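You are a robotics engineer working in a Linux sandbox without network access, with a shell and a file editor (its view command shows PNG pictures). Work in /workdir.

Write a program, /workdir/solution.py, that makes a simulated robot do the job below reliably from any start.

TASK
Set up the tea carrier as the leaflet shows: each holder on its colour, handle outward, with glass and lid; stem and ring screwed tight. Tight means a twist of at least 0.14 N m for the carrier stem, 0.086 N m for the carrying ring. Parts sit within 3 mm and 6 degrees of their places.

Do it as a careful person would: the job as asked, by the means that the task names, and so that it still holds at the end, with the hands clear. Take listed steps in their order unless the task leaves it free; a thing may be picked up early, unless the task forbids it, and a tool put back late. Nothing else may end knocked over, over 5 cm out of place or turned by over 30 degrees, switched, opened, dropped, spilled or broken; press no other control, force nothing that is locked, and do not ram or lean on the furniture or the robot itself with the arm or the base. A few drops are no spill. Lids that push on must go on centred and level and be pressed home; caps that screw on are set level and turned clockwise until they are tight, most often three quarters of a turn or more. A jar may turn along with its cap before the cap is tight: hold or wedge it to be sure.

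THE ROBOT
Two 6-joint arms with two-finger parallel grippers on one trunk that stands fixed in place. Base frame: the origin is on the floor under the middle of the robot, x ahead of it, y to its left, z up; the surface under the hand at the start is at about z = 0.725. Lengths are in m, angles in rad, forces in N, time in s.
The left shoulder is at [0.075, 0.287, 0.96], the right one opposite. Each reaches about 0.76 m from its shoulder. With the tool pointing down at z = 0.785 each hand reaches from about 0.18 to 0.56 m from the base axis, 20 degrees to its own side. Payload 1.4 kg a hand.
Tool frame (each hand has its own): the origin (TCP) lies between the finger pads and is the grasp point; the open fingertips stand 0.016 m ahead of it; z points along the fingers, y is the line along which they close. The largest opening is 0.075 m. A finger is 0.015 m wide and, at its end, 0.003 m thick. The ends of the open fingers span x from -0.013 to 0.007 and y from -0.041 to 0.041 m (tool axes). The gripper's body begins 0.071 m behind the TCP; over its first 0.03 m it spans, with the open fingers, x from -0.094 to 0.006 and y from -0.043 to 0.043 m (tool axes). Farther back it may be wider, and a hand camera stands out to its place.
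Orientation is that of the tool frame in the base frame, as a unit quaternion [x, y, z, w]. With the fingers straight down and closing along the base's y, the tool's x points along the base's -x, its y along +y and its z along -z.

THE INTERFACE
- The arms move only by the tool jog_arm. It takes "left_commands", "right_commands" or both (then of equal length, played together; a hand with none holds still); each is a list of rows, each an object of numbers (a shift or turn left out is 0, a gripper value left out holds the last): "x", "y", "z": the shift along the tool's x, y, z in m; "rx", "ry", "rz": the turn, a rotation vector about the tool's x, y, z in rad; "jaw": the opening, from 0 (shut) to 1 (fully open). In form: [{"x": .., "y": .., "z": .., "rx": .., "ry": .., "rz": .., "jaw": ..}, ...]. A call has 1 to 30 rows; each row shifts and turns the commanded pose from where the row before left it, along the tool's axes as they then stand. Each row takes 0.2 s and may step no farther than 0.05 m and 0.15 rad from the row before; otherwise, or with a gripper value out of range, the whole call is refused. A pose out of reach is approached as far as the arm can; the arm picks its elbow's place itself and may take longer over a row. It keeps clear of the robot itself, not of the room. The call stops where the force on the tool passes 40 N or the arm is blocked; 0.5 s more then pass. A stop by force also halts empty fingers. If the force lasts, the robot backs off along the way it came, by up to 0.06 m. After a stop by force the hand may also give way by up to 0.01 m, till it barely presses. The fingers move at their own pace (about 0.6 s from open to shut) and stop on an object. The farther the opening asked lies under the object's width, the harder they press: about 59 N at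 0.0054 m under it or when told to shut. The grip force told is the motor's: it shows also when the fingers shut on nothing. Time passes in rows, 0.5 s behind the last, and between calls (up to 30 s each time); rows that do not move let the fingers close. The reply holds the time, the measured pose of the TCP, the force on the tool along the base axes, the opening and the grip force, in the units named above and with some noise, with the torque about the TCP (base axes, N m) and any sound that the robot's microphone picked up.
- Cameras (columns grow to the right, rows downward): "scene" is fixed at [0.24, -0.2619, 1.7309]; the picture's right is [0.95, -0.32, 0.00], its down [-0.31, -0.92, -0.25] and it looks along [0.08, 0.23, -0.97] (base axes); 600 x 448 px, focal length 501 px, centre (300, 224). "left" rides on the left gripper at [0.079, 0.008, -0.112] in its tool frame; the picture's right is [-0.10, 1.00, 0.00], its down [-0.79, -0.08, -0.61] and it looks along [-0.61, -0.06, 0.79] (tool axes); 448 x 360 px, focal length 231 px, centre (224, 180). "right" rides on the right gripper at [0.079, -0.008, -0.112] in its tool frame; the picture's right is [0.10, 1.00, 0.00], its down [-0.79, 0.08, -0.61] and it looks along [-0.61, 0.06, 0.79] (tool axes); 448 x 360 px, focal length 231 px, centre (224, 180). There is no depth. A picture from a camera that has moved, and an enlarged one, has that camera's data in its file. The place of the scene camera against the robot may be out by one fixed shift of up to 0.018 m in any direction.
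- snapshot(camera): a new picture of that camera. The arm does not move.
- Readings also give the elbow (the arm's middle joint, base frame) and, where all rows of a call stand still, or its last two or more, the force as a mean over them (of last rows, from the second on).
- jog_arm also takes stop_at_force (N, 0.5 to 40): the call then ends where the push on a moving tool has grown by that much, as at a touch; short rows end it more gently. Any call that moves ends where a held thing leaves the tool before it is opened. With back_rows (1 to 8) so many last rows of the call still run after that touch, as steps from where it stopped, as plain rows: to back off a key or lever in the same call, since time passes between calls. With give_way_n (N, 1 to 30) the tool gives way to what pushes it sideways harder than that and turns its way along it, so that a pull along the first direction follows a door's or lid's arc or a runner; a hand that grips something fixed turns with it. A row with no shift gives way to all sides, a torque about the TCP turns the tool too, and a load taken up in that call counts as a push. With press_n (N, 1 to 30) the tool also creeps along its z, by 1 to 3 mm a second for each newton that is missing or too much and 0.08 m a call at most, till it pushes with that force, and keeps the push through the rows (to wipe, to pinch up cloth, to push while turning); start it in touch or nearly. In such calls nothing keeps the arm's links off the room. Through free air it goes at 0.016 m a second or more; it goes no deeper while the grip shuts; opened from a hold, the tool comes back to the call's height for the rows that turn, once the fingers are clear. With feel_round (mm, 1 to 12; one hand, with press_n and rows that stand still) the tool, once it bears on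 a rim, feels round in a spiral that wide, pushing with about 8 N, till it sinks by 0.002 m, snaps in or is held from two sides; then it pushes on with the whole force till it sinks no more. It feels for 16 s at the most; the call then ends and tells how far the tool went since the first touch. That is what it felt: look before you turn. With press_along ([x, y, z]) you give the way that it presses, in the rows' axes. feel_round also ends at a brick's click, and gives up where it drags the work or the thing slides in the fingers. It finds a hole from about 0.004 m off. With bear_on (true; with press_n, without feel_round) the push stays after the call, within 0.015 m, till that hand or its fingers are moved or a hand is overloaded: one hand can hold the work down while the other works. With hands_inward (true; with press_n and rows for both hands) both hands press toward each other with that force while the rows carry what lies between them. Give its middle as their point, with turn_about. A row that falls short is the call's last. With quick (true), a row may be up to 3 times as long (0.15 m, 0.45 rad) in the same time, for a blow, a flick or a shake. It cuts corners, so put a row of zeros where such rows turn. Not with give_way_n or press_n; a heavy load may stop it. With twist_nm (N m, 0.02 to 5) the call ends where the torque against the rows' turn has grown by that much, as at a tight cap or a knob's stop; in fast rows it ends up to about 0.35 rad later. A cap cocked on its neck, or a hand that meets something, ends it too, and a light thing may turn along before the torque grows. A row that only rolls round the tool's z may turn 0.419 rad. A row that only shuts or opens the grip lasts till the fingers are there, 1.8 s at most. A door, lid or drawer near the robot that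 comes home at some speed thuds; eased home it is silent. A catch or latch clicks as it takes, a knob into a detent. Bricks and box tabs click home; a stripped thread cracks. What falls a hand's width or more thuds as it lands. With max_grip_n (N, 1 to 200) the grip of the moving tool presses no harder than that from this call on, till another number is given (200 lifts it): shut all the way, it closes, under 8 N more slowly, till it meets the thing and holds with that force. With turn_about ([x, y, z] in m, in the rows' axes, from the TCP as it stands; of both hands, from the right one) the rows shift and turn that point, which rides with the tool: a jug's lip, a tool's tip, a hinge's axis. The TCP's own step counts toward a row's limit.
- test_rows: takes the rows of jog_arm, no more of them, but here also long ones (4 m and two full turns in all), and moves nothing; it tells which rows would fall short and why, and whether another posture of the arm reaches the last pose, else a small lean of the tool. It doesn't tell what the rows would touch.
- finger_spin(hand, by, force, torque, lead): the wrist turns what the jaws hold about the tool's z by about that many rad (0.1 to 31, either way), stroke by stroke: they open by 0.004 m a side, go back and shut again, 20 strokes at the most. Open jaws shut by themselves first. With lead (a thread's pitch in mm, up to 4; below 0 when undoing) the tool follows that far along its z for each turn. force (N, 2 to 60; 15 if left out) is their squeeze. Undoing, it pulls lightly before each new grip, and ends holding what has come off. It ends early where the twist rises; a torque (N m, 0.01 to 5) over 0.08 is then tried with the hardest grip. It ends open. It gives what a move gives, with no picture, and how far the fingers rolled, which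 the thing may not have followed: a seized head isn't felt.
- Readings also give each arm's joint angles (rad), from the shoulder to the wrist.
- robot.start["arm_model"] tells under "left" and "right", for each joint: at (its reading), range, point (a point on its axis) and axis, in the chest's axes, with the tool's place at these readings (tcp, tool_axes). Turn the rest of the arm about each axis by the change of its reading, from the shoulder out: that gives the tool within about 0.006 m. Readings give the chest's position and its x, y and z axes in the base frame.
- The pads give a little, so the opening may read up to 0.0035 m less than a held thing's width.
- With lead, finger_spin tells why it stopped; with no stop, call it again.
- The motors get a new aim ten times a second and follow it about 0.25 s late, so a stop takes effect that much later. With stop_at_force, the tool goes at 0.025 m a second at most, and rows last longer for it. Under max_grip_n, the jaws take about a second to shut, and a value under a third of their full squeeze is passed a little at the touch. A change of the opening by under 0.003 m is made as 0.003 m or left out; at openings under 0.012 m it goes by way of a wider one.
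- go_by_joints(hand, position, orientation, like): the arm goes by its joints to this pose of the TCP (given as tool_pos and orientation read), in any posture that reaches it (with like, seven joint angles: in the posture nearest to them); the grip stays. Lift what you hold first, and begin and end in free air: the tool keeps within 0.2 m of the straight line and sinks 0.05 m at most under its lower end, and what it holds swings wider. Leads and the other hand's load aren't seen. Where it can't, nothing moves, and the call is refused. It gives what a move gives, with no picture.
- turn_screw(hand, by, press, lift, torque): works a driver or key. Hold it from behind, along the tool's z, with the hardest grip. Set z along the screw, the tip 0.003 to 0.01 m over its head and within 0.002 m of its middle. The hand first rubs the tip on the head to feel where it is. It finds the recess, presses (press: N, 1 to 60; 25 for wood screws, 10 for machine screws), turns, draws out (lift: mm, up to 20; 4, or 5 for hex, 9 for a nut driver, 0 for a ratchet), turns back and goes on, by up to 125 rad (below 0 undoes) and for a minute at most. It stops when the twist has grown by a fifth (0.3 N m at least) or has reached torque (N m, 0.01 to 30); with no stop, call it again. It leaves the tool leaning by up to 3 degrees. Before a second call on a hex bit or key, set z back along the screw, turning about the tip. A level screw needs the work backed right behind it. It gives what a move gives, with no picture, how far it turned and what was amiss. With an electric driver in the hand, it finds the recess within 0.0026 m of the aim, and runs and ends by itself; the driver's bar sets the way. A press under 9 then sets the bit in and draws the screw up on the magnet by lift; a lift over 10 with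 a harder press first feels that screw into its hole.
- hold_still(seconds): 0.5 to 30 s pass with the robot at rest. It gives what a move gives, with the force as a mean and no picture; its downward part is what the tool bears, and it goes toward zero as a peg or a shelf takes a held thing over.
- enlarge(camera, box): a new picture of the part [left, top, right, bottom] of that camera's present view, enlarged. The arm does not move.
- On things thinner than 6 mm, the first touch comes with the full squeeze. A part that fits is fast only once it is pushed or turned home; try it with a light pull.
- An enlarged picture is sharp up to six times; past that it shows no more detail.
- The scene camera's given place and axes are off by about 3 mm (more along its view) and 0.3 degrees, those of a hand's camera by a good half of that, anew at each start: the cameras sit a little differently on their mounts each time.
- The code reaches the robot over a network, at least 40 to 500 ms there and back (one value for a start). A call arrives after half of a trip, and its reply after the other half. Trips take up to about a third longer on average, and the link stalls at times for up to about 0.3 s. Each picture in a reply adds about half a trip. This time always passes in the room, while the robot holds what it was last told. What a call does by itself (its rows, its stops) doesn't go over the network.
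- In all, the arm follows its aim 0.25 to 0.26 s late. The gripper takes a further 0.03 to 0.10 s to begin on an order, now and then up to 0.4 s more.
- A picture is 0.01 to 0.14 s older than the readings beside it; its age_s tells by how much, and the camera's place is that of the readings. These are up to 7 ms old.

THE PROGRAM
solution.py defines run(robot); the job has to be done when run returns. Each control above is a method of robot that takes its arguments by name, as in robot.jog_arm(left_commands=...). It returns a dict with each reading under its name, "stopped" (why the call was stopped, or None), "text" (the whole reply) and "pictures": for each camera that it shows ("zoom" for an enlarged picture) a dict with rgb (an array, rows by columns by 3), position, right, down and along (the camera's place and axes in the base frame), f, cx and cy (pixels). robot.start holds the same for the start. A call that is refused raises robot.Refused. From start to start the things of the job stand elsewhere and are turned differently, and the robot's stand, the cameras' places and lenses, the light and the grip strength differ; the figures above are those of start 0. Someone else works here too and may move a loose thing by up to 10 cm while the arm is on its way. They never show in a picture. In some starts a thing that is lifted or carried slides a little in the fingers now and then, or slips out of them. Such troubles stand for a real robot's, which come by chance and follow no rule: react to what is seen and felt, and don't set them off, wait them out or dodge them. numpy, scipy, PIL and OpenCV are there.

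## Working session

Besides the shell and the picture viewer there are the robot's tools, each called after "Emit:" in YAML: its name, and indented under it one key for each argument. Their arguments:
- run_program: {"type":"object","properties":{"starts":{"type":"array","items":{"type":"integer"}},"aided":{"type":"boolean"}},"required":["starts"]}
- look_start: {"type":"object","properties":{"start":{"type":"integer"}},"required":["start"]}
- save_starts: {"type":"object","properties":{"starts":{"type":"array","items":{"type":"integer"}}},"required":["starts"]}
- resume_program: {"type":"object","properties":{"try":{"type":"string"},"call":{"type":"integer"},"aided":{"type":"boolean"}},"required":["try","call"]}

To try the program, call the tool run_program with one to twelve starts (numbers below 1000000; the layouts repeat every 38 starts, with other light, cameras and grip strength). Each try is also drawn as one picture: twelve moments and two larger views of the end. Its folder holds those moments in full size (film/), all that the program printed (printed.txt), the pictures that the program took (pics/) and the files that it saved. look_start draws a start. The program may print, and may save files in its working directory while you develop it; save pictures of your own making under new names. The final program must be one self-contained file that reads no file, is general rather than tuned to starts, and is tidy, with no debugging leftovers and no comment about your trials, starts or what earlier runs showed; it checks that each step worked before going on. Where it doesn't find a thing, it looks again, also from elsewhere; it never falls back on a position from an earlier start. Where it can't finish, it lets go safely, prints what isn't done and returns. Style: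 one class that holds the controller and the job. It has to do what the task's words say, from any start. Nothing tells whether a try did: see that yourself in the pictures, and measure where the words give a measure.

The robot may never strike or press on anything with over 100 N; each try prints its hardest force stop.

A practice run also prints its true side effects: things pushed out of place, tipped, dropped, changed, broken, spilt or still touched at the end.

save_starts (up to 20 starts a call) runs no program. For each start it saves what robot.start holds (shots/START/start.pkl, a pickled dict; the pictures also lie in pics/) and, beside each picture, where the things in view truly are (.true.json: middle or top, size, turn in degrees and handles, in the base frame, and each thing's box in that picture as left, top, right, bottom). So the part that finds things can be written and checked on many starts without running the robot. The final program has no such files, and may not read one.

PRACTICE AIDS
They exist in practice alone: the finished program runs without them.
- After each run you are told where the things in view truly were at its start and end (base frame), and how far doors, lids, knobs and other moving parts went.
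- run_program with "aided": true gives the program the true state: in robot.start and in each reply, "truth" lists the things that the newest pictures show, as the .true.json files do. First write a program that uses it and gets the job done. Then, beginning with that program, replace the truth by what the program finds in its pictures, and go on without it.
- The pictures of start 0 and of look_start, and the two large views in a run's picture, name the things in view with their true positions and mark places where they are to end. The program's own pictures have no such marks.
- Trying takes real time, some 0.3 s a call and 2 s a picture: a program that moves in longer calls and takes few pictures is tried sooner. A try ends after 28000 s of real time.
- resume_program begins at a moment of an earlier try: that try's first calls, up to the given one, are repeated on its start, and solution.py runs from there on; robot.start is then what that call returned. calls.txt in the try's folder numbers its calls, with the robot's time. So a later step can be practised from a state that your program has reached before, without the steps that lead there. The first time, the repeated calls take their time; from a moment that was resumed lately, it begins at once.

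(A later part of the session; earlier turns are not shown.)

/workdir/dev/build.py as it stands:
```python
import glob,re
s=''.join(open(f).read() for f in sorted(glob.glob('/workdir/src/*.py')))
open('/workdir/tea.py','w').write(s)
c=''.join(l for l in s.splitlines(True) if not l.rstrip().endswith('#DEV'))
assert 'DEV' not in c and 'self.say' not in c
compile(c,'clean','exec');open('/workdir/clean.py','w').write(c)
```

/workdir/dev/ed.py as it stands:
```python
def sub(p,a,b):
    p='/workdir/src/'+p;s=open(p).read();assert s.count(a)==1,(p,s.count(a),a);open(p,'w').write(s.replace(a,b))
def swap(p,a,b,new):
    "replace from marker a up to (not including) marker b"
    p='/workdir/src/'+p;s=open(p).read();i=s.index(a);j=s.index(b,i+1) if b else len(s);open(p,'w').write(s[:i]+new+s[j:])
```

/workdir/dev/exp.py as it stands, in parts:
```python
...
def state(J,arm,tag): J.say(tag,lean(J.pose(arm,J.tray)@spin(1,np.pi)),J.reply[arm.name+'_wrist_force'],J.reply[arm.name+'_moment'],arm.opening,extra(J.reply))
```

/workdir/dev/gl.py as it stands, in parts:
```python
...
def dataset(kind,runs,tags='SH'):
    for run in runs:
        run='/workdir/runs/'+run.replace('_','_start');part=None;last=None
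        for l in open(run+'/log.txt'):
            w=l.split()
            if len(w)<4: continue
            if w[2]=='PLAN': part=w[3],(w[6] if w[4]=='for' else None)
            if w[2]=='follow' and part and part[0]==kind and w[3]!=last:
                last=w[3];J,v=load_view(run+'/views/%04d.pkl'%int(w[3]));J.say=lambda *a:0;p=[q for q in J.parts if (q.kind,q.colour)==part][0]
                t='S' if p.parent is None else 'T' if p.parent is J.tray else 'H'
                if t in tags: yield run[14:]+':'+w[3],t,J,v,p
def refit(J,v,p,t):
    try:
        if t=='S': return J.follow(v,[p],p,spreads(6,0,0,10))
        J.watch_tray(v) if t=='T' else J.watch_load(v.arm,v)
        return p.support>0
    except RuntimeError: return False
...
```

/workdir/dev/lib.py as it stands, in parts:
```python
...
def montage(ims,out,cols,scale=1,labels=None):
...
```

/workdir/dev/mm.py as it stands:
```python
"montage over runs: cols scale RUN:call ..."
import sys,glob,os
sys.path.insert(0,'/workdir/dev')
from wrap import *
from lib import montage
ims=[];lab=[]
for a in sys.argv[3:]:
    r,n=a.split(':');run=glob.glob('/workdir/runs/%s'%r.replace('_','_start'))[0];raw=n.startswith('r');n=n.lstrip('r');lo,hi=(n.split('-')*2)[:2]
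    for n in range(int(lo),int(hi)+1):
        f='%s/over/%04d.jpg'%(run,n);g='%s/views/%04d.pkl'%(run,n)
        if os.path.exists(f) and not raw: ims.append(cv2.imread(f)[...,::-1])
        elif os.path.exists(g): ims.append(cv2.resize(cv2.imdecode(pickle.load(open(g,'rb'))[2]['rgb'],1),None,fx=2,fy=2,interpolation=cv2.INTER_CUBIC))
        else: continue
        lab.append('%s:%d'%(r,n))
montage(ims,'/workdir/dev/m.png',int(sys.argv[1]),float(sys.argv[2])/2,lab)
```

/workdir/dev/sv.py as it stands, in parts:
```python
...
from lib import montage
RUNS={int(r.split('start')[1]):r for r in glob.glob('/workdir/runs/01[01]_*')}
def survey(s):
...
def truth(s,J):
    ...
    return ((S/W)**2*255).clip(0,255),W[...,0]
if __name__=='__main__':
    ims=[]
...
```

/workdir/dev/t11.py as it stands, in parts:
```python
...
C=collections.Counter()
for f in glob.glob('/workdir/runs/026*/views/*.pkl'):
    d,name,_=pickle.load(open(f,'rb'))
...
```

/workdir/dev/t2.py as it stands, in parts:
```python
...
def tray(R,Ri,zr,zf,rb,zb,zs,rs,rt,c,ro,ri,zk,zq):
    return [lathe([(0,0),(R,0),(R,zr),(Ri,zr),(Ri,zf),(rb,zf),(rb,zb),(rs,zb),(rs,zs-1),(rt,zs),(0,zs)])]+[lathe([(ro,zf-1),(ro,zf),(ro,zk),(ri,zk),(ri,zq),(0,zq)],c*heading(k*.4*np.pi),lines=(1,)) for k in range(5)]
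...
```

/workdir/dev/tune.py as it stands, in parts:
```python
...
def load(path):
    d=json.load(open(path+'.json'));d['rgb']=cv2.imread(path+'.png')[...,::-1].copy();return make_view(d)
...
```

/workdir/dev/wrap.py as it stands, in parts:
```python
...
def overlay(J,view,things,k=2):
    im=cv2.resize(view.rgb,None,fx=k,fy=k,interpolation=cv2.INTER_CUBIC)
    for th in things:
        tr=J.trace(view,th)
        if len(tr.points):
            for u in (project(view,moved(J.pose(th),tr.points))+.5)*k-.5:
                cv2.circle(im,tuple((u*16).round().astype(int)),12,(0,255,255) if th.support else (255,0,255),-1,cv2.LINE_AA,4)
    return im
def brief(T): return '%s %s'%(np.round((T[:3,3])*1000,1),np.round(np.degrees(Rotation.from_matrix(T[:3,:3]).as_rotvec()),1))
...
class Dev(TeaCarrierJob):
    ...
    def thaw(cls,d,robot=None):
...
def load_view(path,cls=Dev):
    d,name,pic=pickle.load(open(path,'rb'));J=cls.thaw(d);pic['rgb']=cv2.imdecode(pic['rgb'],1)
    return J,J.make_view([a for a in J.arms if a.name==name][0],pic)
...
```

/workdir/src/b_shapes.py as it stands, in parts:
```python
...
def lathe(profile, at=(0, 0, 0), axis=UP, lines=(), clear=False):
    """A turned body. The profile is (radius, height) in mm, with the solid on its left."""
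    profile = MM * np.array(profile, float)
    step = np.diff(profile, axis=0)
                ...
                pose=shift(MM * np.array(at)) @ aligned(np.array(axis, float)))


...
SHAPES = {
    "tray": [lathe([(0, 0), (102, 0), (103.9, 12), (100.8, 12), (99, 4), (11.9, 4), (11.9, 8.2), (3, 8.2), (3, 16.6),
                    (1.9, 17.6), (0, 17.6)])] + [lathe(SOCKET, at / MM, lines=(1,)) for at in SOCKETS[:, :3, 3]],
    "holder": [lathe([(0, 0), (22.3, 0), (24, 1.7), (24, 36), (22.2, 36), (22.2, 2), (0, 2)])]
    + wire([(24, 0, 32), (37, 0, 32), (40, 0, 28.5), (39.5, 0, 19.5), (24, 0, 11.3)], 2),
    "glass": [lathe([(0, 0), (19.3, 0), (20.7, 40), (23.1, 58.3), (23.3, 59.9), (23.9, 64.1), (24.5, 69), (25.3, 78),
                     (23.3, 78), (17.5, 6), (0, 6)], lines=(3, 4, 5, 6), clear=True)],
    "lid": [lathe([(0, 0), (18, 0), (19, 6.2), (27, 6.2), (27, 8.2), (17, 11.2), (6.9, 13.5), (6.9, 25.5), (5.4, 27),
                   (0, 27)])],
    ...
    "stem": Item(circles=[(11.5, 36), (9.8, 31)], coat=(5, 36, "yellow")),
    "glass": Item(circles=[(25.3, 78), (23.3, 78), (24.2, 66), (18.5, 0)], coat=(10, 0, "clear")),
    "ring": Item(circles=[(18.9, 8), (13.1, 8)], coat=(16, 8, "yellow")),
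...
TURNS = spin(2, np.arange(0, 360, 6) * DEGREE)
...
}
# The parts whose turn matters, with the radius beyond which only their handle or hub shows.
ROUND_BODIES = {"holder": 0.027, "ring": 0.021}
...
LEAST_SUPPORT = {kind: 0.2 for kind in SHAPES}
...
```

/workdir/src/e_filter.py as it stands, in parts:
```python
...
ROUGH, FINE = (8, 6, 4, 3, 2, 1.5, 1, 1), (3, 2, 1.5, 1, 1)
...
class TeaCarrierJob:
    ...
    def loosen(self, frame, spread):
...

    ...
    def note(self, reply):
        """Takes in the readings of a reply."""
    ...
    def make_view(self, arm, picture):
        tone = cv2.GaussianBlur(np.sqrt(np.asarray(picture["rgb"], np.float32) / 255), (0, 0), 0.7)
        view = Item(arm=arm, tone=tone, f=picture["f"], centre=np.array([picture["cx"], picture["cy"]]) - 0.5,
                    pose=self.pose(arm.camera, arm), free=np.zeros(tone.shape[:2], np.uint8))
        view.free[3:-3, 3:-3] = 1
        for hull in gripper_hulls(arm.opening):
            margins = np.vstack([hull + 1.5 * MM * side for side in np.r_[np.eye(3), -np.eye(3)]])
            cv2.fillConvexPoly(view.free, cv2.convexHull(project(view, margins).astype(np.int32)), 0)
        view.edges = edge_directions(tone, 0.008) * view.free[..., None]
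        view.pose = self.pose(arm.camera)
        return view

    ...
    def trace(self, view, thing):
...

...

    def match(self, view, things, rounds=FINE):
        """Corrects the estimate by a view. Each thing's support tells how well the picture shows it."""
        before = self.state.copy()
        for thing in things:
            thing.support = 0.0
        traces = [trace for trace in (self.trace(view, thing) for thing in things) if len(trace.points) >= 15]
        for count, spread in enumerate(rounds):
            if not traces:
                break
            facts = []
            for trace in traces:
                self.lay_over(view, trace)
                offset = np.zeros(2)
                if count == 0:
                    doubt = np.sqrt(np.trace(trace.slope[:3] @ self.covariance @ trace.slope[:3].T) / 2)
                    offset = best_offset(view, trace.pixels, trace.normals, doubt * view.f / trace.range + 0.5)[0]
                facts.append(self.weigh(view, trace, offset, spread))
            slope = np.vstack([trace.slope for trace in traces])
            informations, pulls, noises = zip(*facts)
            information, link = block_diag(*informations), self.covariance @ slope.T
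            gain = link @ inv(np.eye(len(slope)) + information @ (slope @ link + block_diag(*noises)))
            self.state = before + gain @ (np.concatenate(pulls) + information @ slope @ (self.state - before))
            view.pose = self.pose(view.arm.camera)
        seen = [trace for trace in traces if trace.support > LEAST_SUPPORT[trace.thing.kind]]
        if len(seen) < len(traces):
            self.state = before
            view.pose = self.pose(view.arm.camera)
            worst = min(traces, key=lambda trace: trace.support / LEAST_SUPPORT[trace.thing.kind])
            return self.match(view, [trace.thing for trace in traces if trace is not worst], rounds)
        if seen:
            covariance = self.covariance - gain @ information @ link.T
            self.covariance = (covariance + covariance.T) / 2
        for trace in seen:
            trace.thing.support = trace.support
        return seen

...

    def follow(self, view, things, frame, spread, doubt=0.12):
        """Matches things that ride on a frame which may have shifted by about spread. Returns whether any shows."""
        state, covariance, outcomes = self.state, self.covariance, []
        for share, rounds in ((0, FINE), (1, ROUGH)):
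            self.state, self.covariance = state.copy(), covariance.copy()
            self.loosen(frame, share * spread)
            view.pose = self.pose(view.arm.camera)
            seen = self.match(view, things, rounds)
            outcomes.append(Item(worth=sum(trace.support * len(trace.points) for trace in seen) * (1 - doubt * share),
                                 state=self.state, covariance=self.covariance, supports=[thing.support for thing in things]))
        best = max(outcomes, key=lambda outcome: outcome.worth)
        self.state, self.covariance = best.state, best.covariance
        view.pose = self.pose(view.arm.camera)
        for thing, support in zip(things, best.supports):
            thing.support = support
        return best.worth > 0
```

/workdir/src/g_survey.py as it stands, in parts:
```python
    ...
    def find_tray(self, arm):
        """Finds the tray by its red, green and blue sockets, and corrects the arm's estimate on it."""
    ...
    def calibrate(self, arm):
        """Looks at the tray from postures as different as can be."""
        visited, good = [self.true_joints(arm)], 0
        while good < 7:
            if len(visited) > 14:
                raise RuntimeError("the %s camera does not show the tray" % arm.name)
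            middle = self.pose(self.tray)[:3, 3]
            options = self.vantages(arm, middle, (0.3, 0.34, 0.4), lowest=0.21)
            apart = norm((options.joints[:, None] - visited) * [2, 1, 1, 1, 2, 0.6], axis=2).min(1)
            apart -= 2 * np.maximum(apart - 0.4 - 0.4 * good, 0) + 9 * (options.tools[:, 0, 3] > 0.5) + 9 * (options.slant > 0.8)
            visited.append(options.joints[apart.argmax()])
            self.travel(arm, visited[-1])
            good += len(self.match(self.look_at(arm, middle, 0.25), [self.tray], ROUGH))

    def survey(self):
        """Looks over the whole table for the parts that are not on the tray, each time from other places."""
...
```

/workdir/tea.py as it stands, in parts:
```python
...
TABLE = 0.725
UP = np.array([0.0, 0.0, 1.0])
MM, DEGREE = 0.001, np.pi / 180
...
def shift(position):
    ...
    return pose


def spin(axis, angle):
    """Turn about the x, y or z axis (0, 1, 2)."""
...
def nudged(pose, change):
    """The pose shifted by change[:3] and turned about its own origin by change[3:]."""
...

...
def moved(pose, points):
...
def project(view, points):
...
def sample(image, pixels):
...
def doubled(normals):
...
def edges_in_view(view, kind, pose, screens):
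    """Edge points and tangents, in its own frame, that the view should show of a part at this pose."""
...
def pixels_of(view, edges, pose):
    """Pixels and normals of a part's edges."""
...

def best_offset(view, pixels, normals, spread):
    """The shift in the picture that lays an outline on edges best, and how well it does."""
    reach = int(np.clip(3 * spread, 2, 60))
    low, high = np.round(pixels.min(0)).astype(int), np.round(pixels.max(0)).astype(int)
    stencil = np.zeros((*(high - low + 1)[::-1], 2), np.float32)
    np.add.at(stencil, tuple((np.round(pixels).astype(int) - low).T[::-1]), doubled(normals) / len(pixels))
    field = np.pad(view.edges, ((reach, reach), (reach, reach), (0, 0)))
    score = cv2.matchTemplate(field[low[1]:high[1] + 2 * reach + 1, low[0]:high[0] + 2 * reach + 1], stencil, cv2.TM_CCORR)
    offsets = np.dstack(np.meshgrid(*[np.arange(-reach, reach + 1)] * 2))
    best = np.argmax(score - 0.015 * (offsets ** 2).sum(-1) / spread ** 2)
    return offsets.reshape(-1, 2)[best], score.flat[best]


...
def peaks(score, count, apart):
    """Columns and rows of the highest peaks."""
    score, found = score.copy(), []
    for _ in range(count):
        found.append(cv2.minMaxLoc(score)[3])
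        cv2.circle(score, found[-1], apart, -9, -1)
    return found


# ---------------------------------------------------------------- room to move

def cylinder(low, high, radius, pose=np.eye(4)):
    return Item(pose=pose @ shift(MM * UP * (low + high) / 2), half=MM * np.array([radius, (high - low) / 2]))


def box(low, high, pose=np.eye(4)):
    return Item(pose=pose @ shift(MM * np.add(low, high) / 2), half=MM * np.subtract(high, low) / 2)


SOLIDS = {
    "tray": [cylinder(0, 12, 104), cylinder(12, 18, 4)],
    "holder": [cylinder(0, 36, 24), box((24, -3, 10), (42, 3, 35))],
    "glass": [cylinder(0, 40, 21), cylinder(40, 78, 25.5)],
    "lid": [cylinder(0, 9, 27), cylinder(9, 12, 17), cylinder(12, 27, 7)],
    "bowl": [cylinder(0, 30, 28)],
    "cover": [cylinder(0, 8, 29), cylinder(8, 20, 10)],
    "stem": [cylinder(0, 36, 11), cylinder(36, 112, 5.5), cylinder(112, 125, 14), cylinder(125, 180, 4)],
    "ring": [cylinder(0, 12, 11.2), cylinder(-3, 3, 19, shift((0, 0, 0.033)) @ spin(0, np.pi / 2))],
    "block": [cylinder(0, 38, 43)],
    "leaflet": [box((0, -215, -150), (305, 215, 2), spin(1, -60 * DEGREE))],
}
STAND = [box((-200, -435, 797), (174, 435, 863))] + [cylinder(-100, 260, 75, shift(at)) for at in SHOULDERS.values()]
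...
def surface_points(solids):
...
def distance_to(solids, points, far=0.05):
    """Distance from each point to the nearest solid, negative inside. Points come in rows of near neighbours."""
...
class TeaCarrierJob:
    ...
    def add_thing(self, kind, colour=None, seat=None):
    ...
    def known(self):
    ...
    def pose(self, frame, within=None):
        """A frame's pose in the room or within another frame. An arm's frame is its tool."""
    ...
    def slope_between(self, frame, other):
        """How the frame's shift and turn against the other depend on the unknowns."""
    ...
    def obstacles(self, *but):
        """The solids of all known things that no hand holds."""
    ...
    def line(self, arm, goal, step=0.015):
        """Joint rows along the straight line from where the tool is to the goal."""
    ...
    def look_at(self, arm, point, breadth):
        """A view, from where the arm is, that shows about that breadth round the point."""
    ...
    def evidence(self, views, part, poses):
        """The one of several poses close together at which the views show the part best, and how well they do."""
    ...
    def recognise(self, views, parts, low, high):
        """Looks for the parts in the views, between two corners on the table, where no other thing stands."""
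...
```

```bash
cd /workdir/dev; python - <<'E'
from ed import *
swap('b_shapes.py','    "glass": [lathe(','    "lid": [','''    "glass": [lathe([(0, 0), (19.4, 0), (20.8, 40), (23.5, 58), (23.7, 60.1), (24.1, 64.1), (24.8, 70), (25.4, 78.1),
                     (0, 78.1)], lines=(3, 4, 5, 6), clear=True)],
''')
E
python build.py; cat > sv2.py <<'E'
from sv import *
import tea
def survey2(run):
    run='/workdir/runs/'+run.replace('_','_start');J=Dev.thaw(run+'/cp_holder.pkl');T=J.pose(J.tray);V=[]
    for f in sorted(glob.glob(run+'/views/*.pkl')):
        if int(f[-8:-4])>J.calls: break
        K,v=load_view(f)
        if K.surveys: v.pose=T@inv(K.pose(K.tray))@v.pose;V.append(v)
    return J,V
ALL=['025_%d'%s for s in (1,2,3,4)]+['026_%d'%s for s in (5,6,7,8,9,10,11,13,14,15)]
if __name__=='__main__':
  if len(sys.argv)>1: exec(sys.argv[1])
  for run in ALL:
    J,V=survey2(run);T=truth(int(run[4:]),J);log=[];J.say=lambda *a:log.append(a)
    old={id(p):J.pose(p) for p in J.parts};G=[p for p in J.parts if p.kind=='glass']
    extra=J.add_thing('glass','x');G.append(extra)
    J.recognise(V,G,np.array([0.1,-0.6]),np.array([0.86,0.6]));o=''
    for p in G:
        c=[a for a in log if a[0]==p.name];b=max(c,key=lambda a:a[3]) if c else (0,(0,0),0,0)
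        d=min([norm((t[2][:2,3]-[.1,-.6])*1e3-b[1]) for t in T if t[0]=='glass']+[99]);o+=' %.0f/%.0f(%.0f)'%(100*b[2],100*b[3],d)
    print(run,len(V),o,flush=True)
E
(python sv2.py > /tmp/a.txt & python sv2.py 'LOOKS["glass"].circles=[(25.4,78),(24.8,70),(24.1,64),(23.6,59)]' > /tmp/b.txt; wait); paste /tmp/a.txt /tmp/b.txt
```

```text
025_1 24  62/59(3) 61/58(1) 56/56(3) 61/56(4) 54/55(3) 26/33(99)	
025_2 24  61/69(0) 66/68(1) 65/63(1) 64/60(1) 43/56(2) 30/31(99)	
025_3 24  65/69(4) 59/74(4) 67/67(3) 64/67(3) 65/66(1) 33/34(99)	
025_4 24  72/68(3) 63/68(4) 63/68(4) 65/67(2) 62/65(4) 27/27(59)	
026_5 24  65/69(2) 73/68(1) 62/68(2) 52/68(1) 60/64(3) 29/30(53)	
026_6 24  70/66(3) 55/64(2) 63/63(2) 64/63(1) 60/58(3) 32/29(89)	
026_7 24  65/62(2) 65/61(1) 64/61(2) 64/58(2) 72/55(3) 27/30(99)	
026_8 24  69/66(1) 60/65(4) 66/65(1) 51/64(0) 68/63(1) 30/34(99)	
026_9 24  62/69(3) 57/68(2) 61/67(3) 49/66(4) 61/63(4) 27/30(99)	
026_10 24  58/59(11) 64/55(9) 55/55(14) 49/47(14) 38/38(9) 40/34(99)	
026_11 24  62/68(5) 59/66(1) 65/65(3) 48/57(5) 51/52(5) 34/45(99)	
026_13 24  67/67(1) 68/66(1) 66/66(1) 66/65(1) 49/55(2) 30/28(99)	
026_14 24  64/70(2) 69/69(3) 75/69(2) 68/67(3) 51/65(5) 32/32(61)	
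026_15 24  65/69(2) 61/68(3) 64/64(2) 60/63(2) 59/60(2) 41/36(75)	Traceback (most recent call last):
  File "/workdir/dev/sv2.py", line 17, in <module>
    J.recognise(V,G,np.array([0.1,-0.6]),np.array([0.86,0.6]));o=''
    ~~~~~~~~~~~^^^^^^^^^^^^^^^^^^^^^^^^^^^^^^^^^^^^^^^^^^^^^^^
  File "/workdir/tea.py", line 1019, in recognise
    coat = cv2.filter2D(painted(levels[height][0], paint or part.colour), -1, circle_kernel(radius)[0])
                                ~~~~~~^^^^^^^^
KeyError: 0
```

```bash
cd /workdir/dev; cat > t17.py <<'E'
from sv2 import *
for run in ALL:
    J=Dev.thaw('/workdir/runs/'+run.replace('_','_start')+'/cp_holder.pkl');T=truth(int(run[4:]),J);E=[]
    for k,c,P in T:
        q=min([p for p in J.parts if p.kind==k],key=lambda p:norm(J.pose(p)[:2,3]-P[:2,3]));E.append(np.r_[P[:2,3],(J.pose(q)-P)[:2,3]]*1e3)
    E=np.array(E);print(run,np.sort(norm(E[:,2:],axis=1)).round()[-6:].astype(int),[np.degrees(J.state[a.slot][:6]).round(1).tolist() for a in J.arms])
    if run=='026_10': print(E.round().astype(int).tolist())
E
python t17.py; python sv2.py 'LOOKS["glass"].circles=[(25.4,78),(24.8,70),(24.1,64),(23.6,59),(19,0)]'; head -30 ../runs/026_start10/log.txt | cut -c1-100 | grep match
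```

```text
025_1 [3 3 3 4 4 4] [[-0.3, 0.2, 0.0, 2.2, 0.9, -3.5], [1.0, 0.0, 0.3, 0.8, -2.0, -0.6]]
025_2 [1 2 2 2 3 3] [[-0.1, 0.0, -0.0, 2.5, 0.7, -3.8], [0.8, -0.4, 0.1, 2.2, -2.9, -5.4]]
025_3 [ 4  4  5  9  9 10] [[-0.0, 2.0, -0.7, 2.2, -0.9, 0.9], [-0.2, -0.0, 0.0, -1.0, 0.8, -1.7]]
025_4 [3 3 4 4 4 4] [[-1.0, -0.0, 0.1, -0.9, 0.2, 0.3], [-0.2, -0.4, 0.3, 2.0, -2.3, 2.4]]
026_5 [2 3 3 3 3 3] [[-1.2, -0.3, 0.1, -2.5, 0.7, 3.1], [-0.5, -0.0, 0.0, 0.9, -2.4, 1.3]]
026_6 [3 3 5 6 6 7] [[-0.5, 0.4, -0.2, 0.6, -0.0, 0.9], [-1.1, 0.0, 0.3, 2.3, 0.8, -3.1]]
026_7 [2 2 2 3 3 4] [[0.5, 0.2, 0.4, -0.6, -3.3, -1.4], [-1.4, 0.4, -0.3, 1.3, 3.2, 0.6]]
026_8 [3 4 4 4 5 6] [[-0.7, 1.0, -0.3, 1.4, 0.6, 0.2], [-1.5, 0.1, 0.2, 3.9, 0.9, 2.6]]
026_9 [3 3 4 4 5 5] [[0.6, 0.1, -0.2, -1.3, -2.1, 0.8], [-0.5, -0.5, 0.4, -1.1, -0.5, -0.7]]
026_10 [ 9  9 11 14 14 25] [[-1.5, -0.0, 0.3, 1.6, 2.8, -1.5], [1.5, 0.9, 0.4, 1.7, 2.5, -0.8]]
[[414, 112, -1, 2], [246, -139, 3, -8], [592, 143, -6, 7], [300, 223, -6, 2], [350, -217, 10, -5], [571, 58, -2, 4], [310, 139, 0, -1], [453, -205, 9, -3], [558, -120, -2, 3], [505, 141, -3, 3], [319, -299, 12, -8], [541, -205, 8, 4], [393, 216, -4, 2], [403, -289, 14, -5], [729, -302, 24, 9]]
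026_11 [5 5 5 5 6 8] [[-1.4, -0.1, -0.2, -1.7, -0.4, 0.2], [-0.8, 0.1, 0.3, 1.2, 0.9, -2.8]]
026_13 [3 3 3 4 4 4] [[-0.2, 0.6, -0.2, 2.7, -0.3, -2.7], [0.3, -0.1, 0.2, 3.1, -1.6, -2.3]]
026_14 [3 3 4 4 5 5] [[-0.7, 0.0, -0.1, 0.6, 0.1, -0.6], [-0.3, -0.4, 0.5, 2.3, -1.6, -3.3]]
026_15 [2 2 3 4 4 4] [[1.1, 0.6, -0.2, 2.0, 0.7, -2.1], [0.3, -0.3, 0.2, -1.5, 1.7, -1.5]]
025_1 24  60/65(1) 64/63(1) 65/60(2) 58/59(1) 62/55(3) 29/34(99)
025_2 24  65/69(1) 71/69(1) 70/66(1) 56/62(4) 67/61(1) 29/31(99)
025_3 24  71/76(2) 67/75(2) 70/72(1) 67/69(2) 66/66(1) 35/35(99)
025_4 24  74/71(3) 68/69(4) 68/69(3) 67/69(4) 66/65(5) 29/30(60)
026_5 24  68/73(2) 70/71(2) 68/71(1) 73/68(1) 66/66(3) 35/37(57)
026_6 24  69/69(1) 63/67(2) 71/66(3) 67/65(3) 66/60(1) 34/33(90)
026_7 24  67/66(2) 68/63(3) 65/62(2) 67/61(3) 68/54(3) 30/31(99)
026_8 24  68/69(3) 60/69(1) 70/66(2) 69/66(2) 70/64(1) 30/32(99)
026_9 24  67/72(1) 68/71(2) 59/69(4) 66/69(3) 67/67(3) 26/29(99)
026_10 24  59/59(11) 55/54(16) 61/54(8) 49/47(14) 40/37(10) 35/34(99)
026_11 24  65/70(2) 63/68(3) 65/67(7) 53/61(7) 51/52(5) 36/45(99)
026_13 24  72/70(2) 72/68(2) 69/67(2) 70/66(2) 56/59(1) 28/30(99)
026_14 24  70/72(2) 72/70(3) 76/70(1) 73/69(3) 62/68(4) 35/39(66)
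026_15 24  69/73(1) 70/71(2) 65/65(2) 64/64(1) 62/62(1) 44/46(78)
4 t9 match 4 tray:0.61 [ 3.9 -2.9  6.9]
6 t11 match 6 tray:0.63 [ 0.3 -1.5  0.7]
8 t14 match 8 tray:0.60 [ 1.5  1.8 -0.4]
10 t19 match 10 tray:0.58 [-0.5 -2.4  2.6]
12 t22 match 12 tray:0.56 [-0.3  0.8 -1.4]
14 t26 match 14 tray:0.61 [-1.   0.6 -0.4]
16 t29 match 16 tray:0.56 [ 0.1 -0.3  0.4]
18 t32 match 18 tray:0.58 [-0.1  0.3 -0.3]
22 t44 match 22 tray:0.54 [-3.2 -3.9 -0.6]
24 t46 match 24 tray:0.50 [ 3.2 -0.7  2.2]
26 t50 match 26 tray:0.58 [-0.3 -6.4 -1.8]
28 t54 match 28 tray:0.40 [3.8 4.4 9. ]
30 t57 match 30 tray:0.35 [2.3 2.5 2.6]
33 t65 match 33 tray:0.46 [-4.4 -2.3 -2.6]
35 t68 match 35 tray:0.60 [-1.3  0.4 -0.7]
37 t71 match 37 tray:0.56 [ 0.5 -0.2  0.5]
```

```bash
cd /workdir/dev; python mm.py 3 0.9 026_10:22-33; for r in ../runs/02[56]_*; do echo ${r:8} $(grep -m18 " match .* tray" $r/log.txt | sed 's/.*tray:0\.\([0-9]*\).*/\1/'); done
```

```text
025_start1 72 72 72 73 69 71 71 74 65 64 63 59 61 62 62 59 74 71
025_start2 68 74 73 73 73 72 74 73 71 70 68 66 66 70 65 67 00
025_start3 55 44 45 55 37 62 38 53 74 73 72 70 70 69 70 69 58 59
025_start4 72 73 71 72 72 72 73 72 72 76 73 73 74 76 74 76 69 65
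026_start10 61 63 60 58 56 61 56 58 54 50 58 40 35 46 60 56 59 63
026_start11 69 67 64 67 66 66 67 67 61 68 70 72 71 64 73 72 57
026_start13 65 69 69 67 69 66 68 65 74 72 73 67 70 72 68 69 71 72
026_start14 64 66 63 63 65 66 65 65 76 75 74 73 74 70 72 74 67 55
026_start15 58 70 70 71 71 69 71 75 77 76 73 73 72 74 71 76 73 76
026_start5 74 75 72 74 74 74 73 74 75 74 70 70 71 71 72 70 72
026_start6 74 74 73 71 71 72 70 73 65 64 61 63 64 58 59 59 74 74
026_start7 48 58 61 59 56 54 58 61 62 60 62 55 61 53 62 62 64
026_start8 49 59 59 67 64 64 66 64 76 75 76 72 73 71 74 74 73 65
026_start9 71 72 71 67 68 70 72 68 76 76 76 74 72 74 77 75
```

View /workdir/dev/m.png

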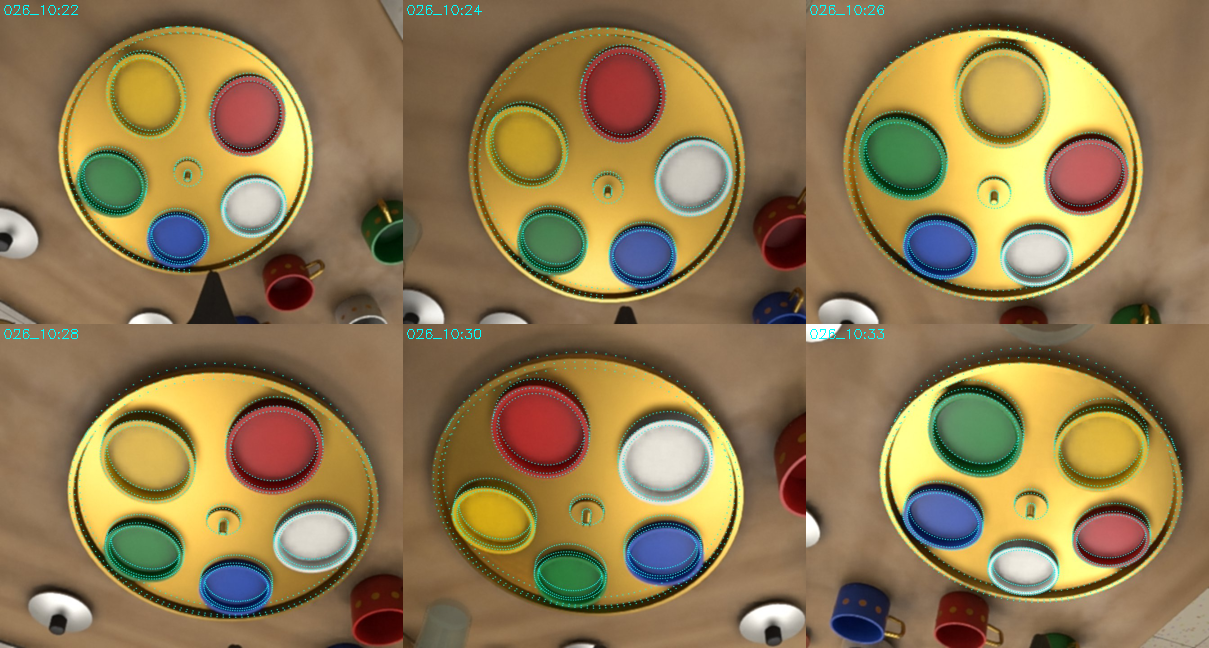

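```bash
cd /workdir/dev; python - <<'E'
from ed import *
sub('b_shapes.py','circles=[(25.3, 78), (23.3, 78), (24.2, 66), (18.5, 0)]','circles=[(25.4, 78), (24.8, 70), (24.1, 64), (23.6, 59), (19, 0)]')
sub('e_filter.py','''    def match(self, view, things, rounds=FINE):
        """Corrects the estimate by a view. Each thing's support tells how well the picture shows it."""
        before = self.state.copy()
        for thing in things:
            thing.support = 0.0
''','''    def match(self, view, things, rounds, guess=None):
        """Corrects the estimate by a view. Each thing's support tells how well the picture shows it."""
        before = self.state.copy()
        self.state = before if guess is None else guess
        view.pose = self.pose(view.arm.camera)
        for thing in things:
            thing.support = 0.0
''')
sub('e_filter.py','''        if len(seen) < len(traces):
            self.state = before
            view.pose = self.pose(view.arm.camera)
            worst = min(traces, key=lambda trace: trace.support / LEAST_SUPPORT[trace.thing.kind])
            return self.match(view, [trace.thing for trace in traces if trace is not worst], rounds)
        if seen:
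            covariance = self.covariance - gain @ information @ link.T
            self.covariance = (covariance + covariance.T) / 2
''','''        if not traces or len(seen) < len(traces):
            self.state = before
            traces.sort(key=lambda trace: trace.support / LEAST_SUPPORT[trace.thing.kind])
            return seen and self.match(view, [trace.thing for trace in traces[1:]], rounds, guess)
        covariance = self.covariance - gain @ information @ link.T
        self.covariance = (covariance + covariance.T) / 2
''')
sub('e_filter.py','''            if not traces:
                break
''','')
sub('e_filter.py','for count, spread in enumerate(rounds):','for count, spread in enumerate(rounds if traces else ()):')
swap('e_filter.py','    def follow(self','        best = max(outcomes','''    def follow(self, view, things, frame, spread, doubt=0.12, guesses=0):
        """Matches things that ride on a frame which may have shifted by about spread. Returns whether any shows.

        An outline can lock on the wrong edges, so the match is also begun from so many random guesses."""
        state, covariance, outcomes = self.state, self.covariance, []
        for count in range(2 + guesses):
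            self.state, self.covariance, share = state.copy(), covariance.copy(), min(count, 1)
            self.loosen(frame, share * spread)
            guess = self.random.multivariate_normal(state, 2 * self.covariance, method="eigh", check_valid="ignore") if count > 1 else None
            seen = self.match(view, things, ROUGH if count else FINE, guess)
            outcomes.append(Item(worth=sum(trace.support * len(trace.points) for trace in seen) * (1 - doubt * share),
                                 state=self.state, covariance=self.covariance, supports=[thing.support for thing in things]))
''')
sub('g_survey.py','''            view.pose = self.pose(arm.camera)
            if self.match(view, [self.tray], ROUGH):''','''            if self.follow(view, [self.tray], self.tray, np.zeros(6), 0, 12):''')
sub('g_survey.py','''len(self.match(self.look_at(arm, middle, 0.25), [self.tray], ROUGH))''','''self.follow(self.look_at(arm, middle, 0.25), [self.tray], self.tray, np.zeros(6), 0, 12)''')
E
python build.py; cat > cal5.py <<'E'
from sv2 import *
class Replay(Dev):
    keep=False
    def say(s,*a):
        if a[0]=='follow': s.log.append(a[2]);s.sup.append(s.tray.support)
    def travel(s,*a): pass
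    def picture(s,arm,*a):
        d,name,pic=pickle.load(open(s.files.pop(0),'rb'));assert name==arm.name;pic['rgb']=cv2.imdecode(pic['rgb'],1);s.note(d['reply'])
        for a,b in zip(s.arms,d['arms']): a.play,a.terms=b.play,b.terms
        return s.make_view(arm,pic)
for run in sys.argv[1:]:
    n=int(run[4:]);R='/workdir/runs/'+run.replace('_','_start');d=pickle.load(open(sorted(glob.glob(R+'/views/*'))[0],'rb'))[0];d['calls']=0
    J=Replay.thaw(d);del J.say;J.files=sorted(glob.glob(R+'/views/*'));J.log=[];J.sup=[];t0=time.process_time()
    try:
        for a in J.arms: J.find_tray(a);J.calibrate(a)
        t1=time.process_time();J.survey()
    except Exception as e: print(run,repr(e),J.sup);continue
    E=[norm((min([J.pose(p) for p in J.parts if p.kind==k],key=lambda Q:norm(Q[:2,3]-P[:2,3]))-P)[:2,3])*1e3 for k,c,P in truth(n,J)]
    print(run,'%.0fs'%(t1-t0),(100*np.array(J.sup)).astype(int),np.sort(E).round()[-4:],' '.join('%.0f'%(100*p.merit) for p in J.parts),flush=True)
    if run=='026_10': print(J.log[8:14])
E
export OMP_NUM_THREADS=1 OPENBLAS_NUM_THREADS=1; python cal5.py 026_10 026_7 026_6 > /tmp/a.txt & python cal5.py 025_3 026_8 026_11 > /tmp/b.txt; wait; cat /tmp/a.txt /tmp/b.txt
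```

```text
026_10 17s [60 62 59 57 55 60 55 58 67 66 64 62 61 62 61 61] [3. 4. 4. 4.] 86 84 82 86 77 70 70 67 58 57 89 84 81 80 74 62 89 71 68
[[654, 787, 764, 1009, 580, 977, 991, 707, 965, 699, 798, 962, 787, 967], [1034, 1034, 567, 1042, 1032, 1037, 1034, 1048, 1044, 1042, 1047, 1033, 1043, 592], [1082, 1082, 1076, 1073, 1084, 1072, 1082, 1083, 1082, 1092, 1083, 1075, 1094, 1092], [676, 1089, 1089, 1088, 1097, 1076, 1088, 1085, 1076, 1034, 1080, 1091, 1087, 1087], [1057, 1057, 1058, 1056, 1052, 1058, 1045, 1047, 1047, 1058, 1056, 1028, 1047, 1048], [1065, 1064, 1055, 1065, 1064, 1065, 1065, 1065, 1057, 1057, 1065, 1063, 1063, 1064]]
026_7 17s [61 64 62 60 57 53 59 60 62 60 61 54 60 52 61 61] [3. 3. 3. 5.] 84 79 86 86 85 66 63 62 59 54 88 80 79 77 77 52 88 76 79
026_6 18s [73 73 73 70 70 71 69 72 65 63 61 63 64 58 59 59] [5. 6. 6. 6.] 84 87 87 86 83 68 67 67 65 60 86 82 82 80 80 55 85 76 63
025_3 18s [71 70 68 69 71 70 70 73 73 73 71 70 69 69 69 69] [3. 3. 3. 5.] 82 87 86 83 84 76 76 71 70 64 83 77 76 75 58 56 87 76 50
026_8 17s [64 71 69 69 64 65 67 64 75 74 76 71 72 70 74 73] [3. 3. 3. 4.] 83 82 86 86 84 68 69 66 64 64 87 85 84 84 84 59 88 78 61
026_11 18s [68 67 64 66 65 66 66 67 75 75 73 71 71 71 73 72] [3. 4. 4. 4.] 81 87 82 85 82 77 73 71 68 65 87 85 82 81 67 67 86 76 48
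```

```bash
cd /workdir/dev; cat > t18.py <<'E'
from gl import *
for kind in ('holder','glass','lid','stem','bowl','cover','ring'):
    R={}
    for k,(name,t,J,v,p) in enumerate(dataset(kind,sys.argv[1:],'SHT')):
        if t=='T' and kind in THREADS and k%5: continue
        log=[];J.say=lambda *a:log.append(a);f=J.follow;J.follow=lambda v,th,fr,sp,d=.12:f(v,th,fr,sp,d,6)
        refit(J,v,p,t);w=np.array(log[0][2],float);R.setdefault(t,[]).append((w[0]/max(w.max(),1),w[:2].max()/max(w.max(),1),p.support,float(log[0][3][:-1])))
        if 0<w[:2].max()<.88*w.max() or w[:2].max()==0: print('   ',name,t,kind,w.astype(int),round(p.support,2))
    for t,x in R.items(): x=np.array(x);print(kind,t,len(x),'first<.9: %d'%(x[:,0]<.9).sum(),'two<.95: %d'%(x[:,1]<.95).sum(),'sup',np.percentile(x[:,2],[0,5,50]),'%.1fs'%x[:,3].mean(),flush=True)
E
export OMP_NUM_THREADS=1 OPENBLAS_NUM_THREADS=1; python t18.py 026_5 026_7 026_11 026_6 > /tmp/a.txt & python t18.py 026_9 026_13 026_14 026_8 > /tmp/b.txt; wait; cat /tmp/a.txt /tmp/b.txt
```

```text
    026_start7:90 S holder [0 0 0 0 0 0 0 0] 0.0
    026_start11:120 H holder [150 154 176  69  74 152  69  86] 0.49
    026_start11:175 H holder [137 144 154 167  85 153  92 106] 0.42
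holder S 44 first<.9: 9 two<.95: 2 sup [0.   0.43 0.5 ] 0.3s
holder H 63 first<.9: 19 two<.95: 20 sup [0.38 0.4  0.51] 0.3s
holder T 20 first<.9: 0 two<.95: 0 sup [0.5  0.5  0.59] 0.7s
    026_start11:238 S glass [374 379 377 417 431 378 379 322] 0.56
    026_start11:299 S glass [245 289 291 304 321 210 337 287] 0.45
glass S 40 first<.9: 14 two<.95: 8 sup [0.26 0.31 0.41] 0.3s
glass H 60 first<.9: 22 two<.95: 6 sup [0.32 0.38 0.46] 0.3s
glass T 20 first<.9: 0 two<.95: 0 sup [0.41 0.43 0.55] 1.7s
    026_start11:416 S lid [0 0 0 0 0 0 0 0] 0.0
lid S 41 first<.9: 8 two<.95: 1 sup [0.   0.57 0.67] 0.2s
lid H 60 first<.9: 6 two<.95: 23 sup [0.52 0.57 0.66] 0.2s
lid T 20 first<.9: 2 two<.95: 1 sup [0.62 0.63 0.66] 2.2s
stem S 8 first<.9: 3 two<.95: 0 sup [0.53 0.55 0.68] 0.2s
stem H 16 first<.9: 1 two<.95: 0 sup [0.48 0.54 0.69] 0.3s
stem T 8 first<.9: 0 two<.95: 0 sup [0.54 0.55 0.64] 3.8s
    026_start7:688 H bowl [190 192 185   0 106 196   0 221] 0.49
bowl S 8 first<.9: 0 two<.95: 0 sup [0.55 0.56 0.62] 0.3s
bowl H 14 first<.9: 3 two<.95: 4 sup [0.48 0.48 0.56] 0.3s
bowl T 4 first<.9: 0 two<.95: 0 sup [0.58 0.59 0.65] 4.3s
    026_start5:631 S cover [0 0 0 0 0 0 0 0] 0.0
cover S 9 first<.9: 1 two<.95: 1 sup [0.   0.21 0.56] 0.2s
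cover H 12 first<.9: 4 two<.95: 4 sup [0.48 0.5  0.6 ] 0.2s
cover T 4 first<.9: 0 two<.95: 0 sup [0.59 0.6  0.67] 2.7s
ring S 20 first<.9: 4 two<.95: 0 sup [0.28 0.33 0.5 ] 0.2s
ring H 19 first<.9: 6 two<.95: 3 sup [0.35 0.41 0.56] 0.2s
ring T 19 first<.9: 0 two<.95: 0 sup [0.5  0.5  0.63] 1.0s
    026_start13:140 S holder [0 0 0 0 0 0 0 0] 0.0
    026_start14:128 H holder [161 162 186 119 113 163 122 114] 0.61
    026_start14:140 S holder [0 0 0 0 0 0 0 0] 0.0
holder S 49 first<.9: 10 two<.95: 2 sup [0.   0.38 0.51] 0.3s
holder H 61 first<.9: 12 two<.95: 15 sup [0.42 0.44 0.54] 0.3s
holder T 20 first<.9: 0 two<.95: 0 sup [0.5  0.51 0.59] 0.7sTraceback (most recent call last):
  File "/workdir/dev/t18.py", line 7, in <module>
    refit(J,v,p,t);w=np.array(log[0][2],float);R.setdefault(t,[]).append((w[0]/max(w.max(),1),w[:2].max()/max(w.max(),1),p.support,float(log[0][3][:-1])))
    ~~~~~^^^^^^^^^
  File "/workdir/dev/gl.py", line 16, in refit
    if t=='S': return J.follow(v,[p],p,spreads(6,0,0,10))
                      ~~~~~~~~^^^^^^^^^^^^^^^^^^^^^^^^^^^
  File "/workdir/dev/t18.py", line 6, in <lambda>
    log=[];J.say=lambda *a:log.append(a);f=J.follow;J.follow=lambda v,th,fr,sp,d=.12:f(v,th,fr,sp,d,6)
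                                                                                     ~^^^^^^^^^^^^^^^^
  File "/workdir/dev/wrap.py", line 53, in follow
    try: seen=super().follow(view,things,frame,spread,*aa)
              ~~~~~~~~~~~~~~^^^^^^^^^^^^^^^^^^^^^^^^^^^^^^
  File "/workdir/tea.py", line 766, in follow
    guess = self.random.multivariate_normal(state, 2 * self.covariance, method="eigh", check_valid="ignore") if count > 1 else None
            ~~~~~~~~~~~~~~~~~~~~~~~~~~~~~~~^^^^^^^^^^^^^^^^^^^^^^^^^^^^^^^^^^^^^^^^^^^^^^^^^^^^^^^^^^^^^^^^^
  File "numpy/random/_generator.pyx", line 3922, in numpy.random._generator.Generator.multivariate_normal
    w, vt = gufunc(a, signature=signature)
            ~~~~~~^^^^^^^^^^^^^^^^^^^^^^^^
    raise LinAlgError("Eigenvalues did not converge")
numpy.linalg.LinAlgError: Eigenvalues did not converge
```

```bash
cd /workdir/dev; python - <<'E'
from ed import *
sub('e_filter.py','''            guess = self.random.multivariate_normal(state, 2 * self.covariance, method="eigh", check_valid="ignore") if count > 1 else None
            seen = self.match(view, things, ROUGH if count else FINE, guess)
''','''            seen = self.match(view, things, ROUGH if count else FINE, self.guess(view, things[0]) if count > 1 else state)
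''')
sub('e_filter.py','''    def match(self, view, things, rounds, guess=None):
        """Corrects the estimate by a view. Each thing's support tells how well the picture shows it."""
        before = self.state.copy()
        self.state = before if guess is None else guess
''','''    def guess(self, view, thing):
        """A random state that the estimate allows, as far as it bears on the thing's place in the view."""
        slope = self.slope_between(thing, view.arm.camera)
        link = self.covariance @ slope.T
        root = np.linalg.cholesky(slope @ link + 1e-8 * np.eye(6))
        return self.state + link @ inv(root.T) @ self.random.normal(0, 1.4, 6)

    def match(self, view, things, rounds, guess):
        """Corrects the estimate by a view, begun from a guess. Each thing's support tells how well it shows."""
        before, self.state = self.state, guess
''')
swap('c_pictures.py','def best_offset(view','    offsets = np.dstack(np.meshgrid(*[np.arange(-reach','''def offset_scores(view, pixels, normals, reach):
    """How well an outline lies on edges, for each shift by up to reach pixels."""
    low, high = np.round(pixels.min(0)).astype(int), np.round(pixels.max(0)).astype(int)
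    stencil = np.zeros((*(high - low + 1)[::-1], 2), np.float32)
    np.add.at(stencil, tuple((np.round(pixels).astype(int) - low).T[::-1]), doubled(normals) / len(pixels))
    field = cv2.warpAffine(view.edges, np.c_[np.eye(2), reach - low], (high - low + 2 * reach + 1).tolist(), flags=cv2.INTER_NEAREST)
    return cv2.matchTemplate(field, stencil, cv2.TM_CCORR)


def best_offset(view, pixels, normals, spread):
    """The shift in the picture that lays an outline on edges best, and how well it does."""
    reach = int(np.clip(3 * spread, 2, 60))
    score = offset_scores(view, pixels, normals, reach)
''')
sub('c_pictures.py','''    return found
''','''    return found


def scan(views, kind, attitudes, around, reach, taken, count=1):
    """Poses that fit the views best, of a part in any of the attitudes with its middle within reach of around."""
    corners = surface_points(SOLIDS[kind])
    centred = shift(-corners[:, 2].mean() * UP)
    across, up = np.arange(-reach, reach, 2 * MM), np.arange(-min(reach, 0.048), min(reach, 0.048), 3 * MM)
    grid = around + np.stack(np.meshgrid(up, across, across, indexing="ij")[::-1], -1).reshape(len(up), -1, 3)
    offsets = [project(view, grid) - project(view, around) for view in views]
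    best, which = np.zeros(grid.shape[:2]), np.zeros(grid.shape[:2], int)
    for k, pose in enumerate(shift(around) @ attitudes @ centred):
        total = np.zeros(best.shape)
        for view, offset in zip(views, offsets):
            edges, most = edges_in_view(view, kind, pose, ()), int(min(abs(offset).max(), 200)) + 2
            if len(edges.points) >= 15:
                scores = offset_scores(view, *pixels_of(view, edges, pose), most)
                total += sample(cv2.dilate(scores, np.ones((3, 3))), offset + most)
        total[up + moved(pose, corners)[:, 2].min() < TABLE - 7 * MM] = 0
        best, which = np.maximum(total, best), np.where(total > best, k, which)
    best[distance_to(taken, grid) < 0] = 0
    cells = [row * len(across) + column for column, row in peaks(best.max(0).reshape(len(across), -1), count, 12)]
    cells = [(best[:, cell].argmax(), cell) for cell in cells]
    return [Item(middle=grid[cell], attitude=attitudes[which[cell]], pose=shift(grid[cell]) @ attitudes[which[cell]] @ centred) for cell in cells]
''')
sub('b_shapes.py','''# The parts whose turn matters''','''# The ways in which a part's axis may point after a fall, and small changes to them.
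FALLS = np.array([spin(2, yaw) @ spin(1, lean * DEGREE) @ spin(2, -yaw) for lean in (0, 12, 25, 40, 56, 74, 92)
                  for yaw in np.linspace(0, 2 * np.pi, int(28 * np.sin(lean * DEGREE)) + 1, endpoint=False)])
WOBBLES = np.array([nudged(np.eye(4), DEGREE * np.r_[0, 0, 0, turn]) for turn in product((-1, 0, 1), repeat=3)])
# The parts whose turn matters''')
E
python build.py; cat > t19.py <<'E'
from wrap import *
from lib import montage
import tea
def unexplained(J,view):
    edges=view.edges.copy()
    for th in J.known():
        if th.kind in SHAPES:
            tr=J.trace(view,th)
            if len(tr.points)>=15:
                px,n=pixels_of(view,tr,J.pose(th));px=px+best_offset(view,px,n,2)[0]
                for p,t in zip(px,2.5*n[:,::-1]*[-1,1]): cv2.line(edges,np.round(p-t).astype(int),np.round(p+t).astype(int),(0,0),3)
    return Item(**{**vars(view),'edges':edges})
run='/workdir/runs/026_start15';V=[]
for c in (102,104,106):
    J,v=load_view(run+'/views/%04d.pkl'%c);V.append(v)
ims=[]
for part in (J.parts[2],J.parts[10],J.parts[5]):
    was=part.found;part.found=False
    U=[unexplained(J,v) for v in V];t0=time.time();taken=J.obstacles()+(J.obstacles.__self__ and [])
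    for r in scan(U,part.kind,FALLS,np.array([.3515,-.0145,TABLE+.05]),.11,taken,3):
        t1=time.time();f=scan(U,part.kind,FALLS,r.middle,.012,taken)[0]
        for k in (5,2.5):
            W=np.array([nudged(f.attitude,k*DEGREE*np.r_[0,0,0,t]) for t in product((-1,0,1),repeat=3)]);f=scan(U,part.kind,W,f.middle,.006,taken)[0]
        P,m=J.evidence(U,part,f.pose@(TURNS if part.kind=='holder' else TURNS[:1]));print(part.kind,brief(P),round(m,2),'%.1f %.1f'%(t1-t0,time.time()-t1))
        if not ims:
            part.pose=P;part.support=1;ims=[overlay(J,v,[part]) for v in V]+[np.dstack([norm(U[0].edges,axis=2)*255]*3).astype(np.uint8).repeat(2,0).repeat(2,1)];keep=P
    if part.kind=='holder': part.pose=keep;part.found=True
montage(ims,'m.png',2,.7,list('abcd'))
E
python t19.py
```

```text
holder [315.7  14.5 733.2] [-16.8  -3.4  23.5] 0.67 7.5 3.7
holder [267.2  -0.8 786.1] [34.8 58.8 -6.3] 0.28 11.3 4.1
holder [233.3  -8.9 751.4] [  2.6  62.9 -18.4] 0.31 15.4 3.9
lid [342.9 -24.3 729.7] [13.  -8.4  2.5] 0.39 8.8 2.0
lid [419.7 -47.4 730.4] [  5.5 -26.    4.5] 0.22 10.8 1.7
lid [314.  -72.5 814.2] [12.5 21.7  0. ] 0.21 12.5 2.3
glass [314.1 -70.4 763.6] [ 0.  5. -5.] 0.2 8.0 3.0
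glass [259.2 -34.9 735.3] [-52.1 -20.1  -6.2] 0.18 11.0 2.9
glass [301.8 -17.8 740. ] [  0.5 -25.    2.5] 0.14 13.8 3.4
```

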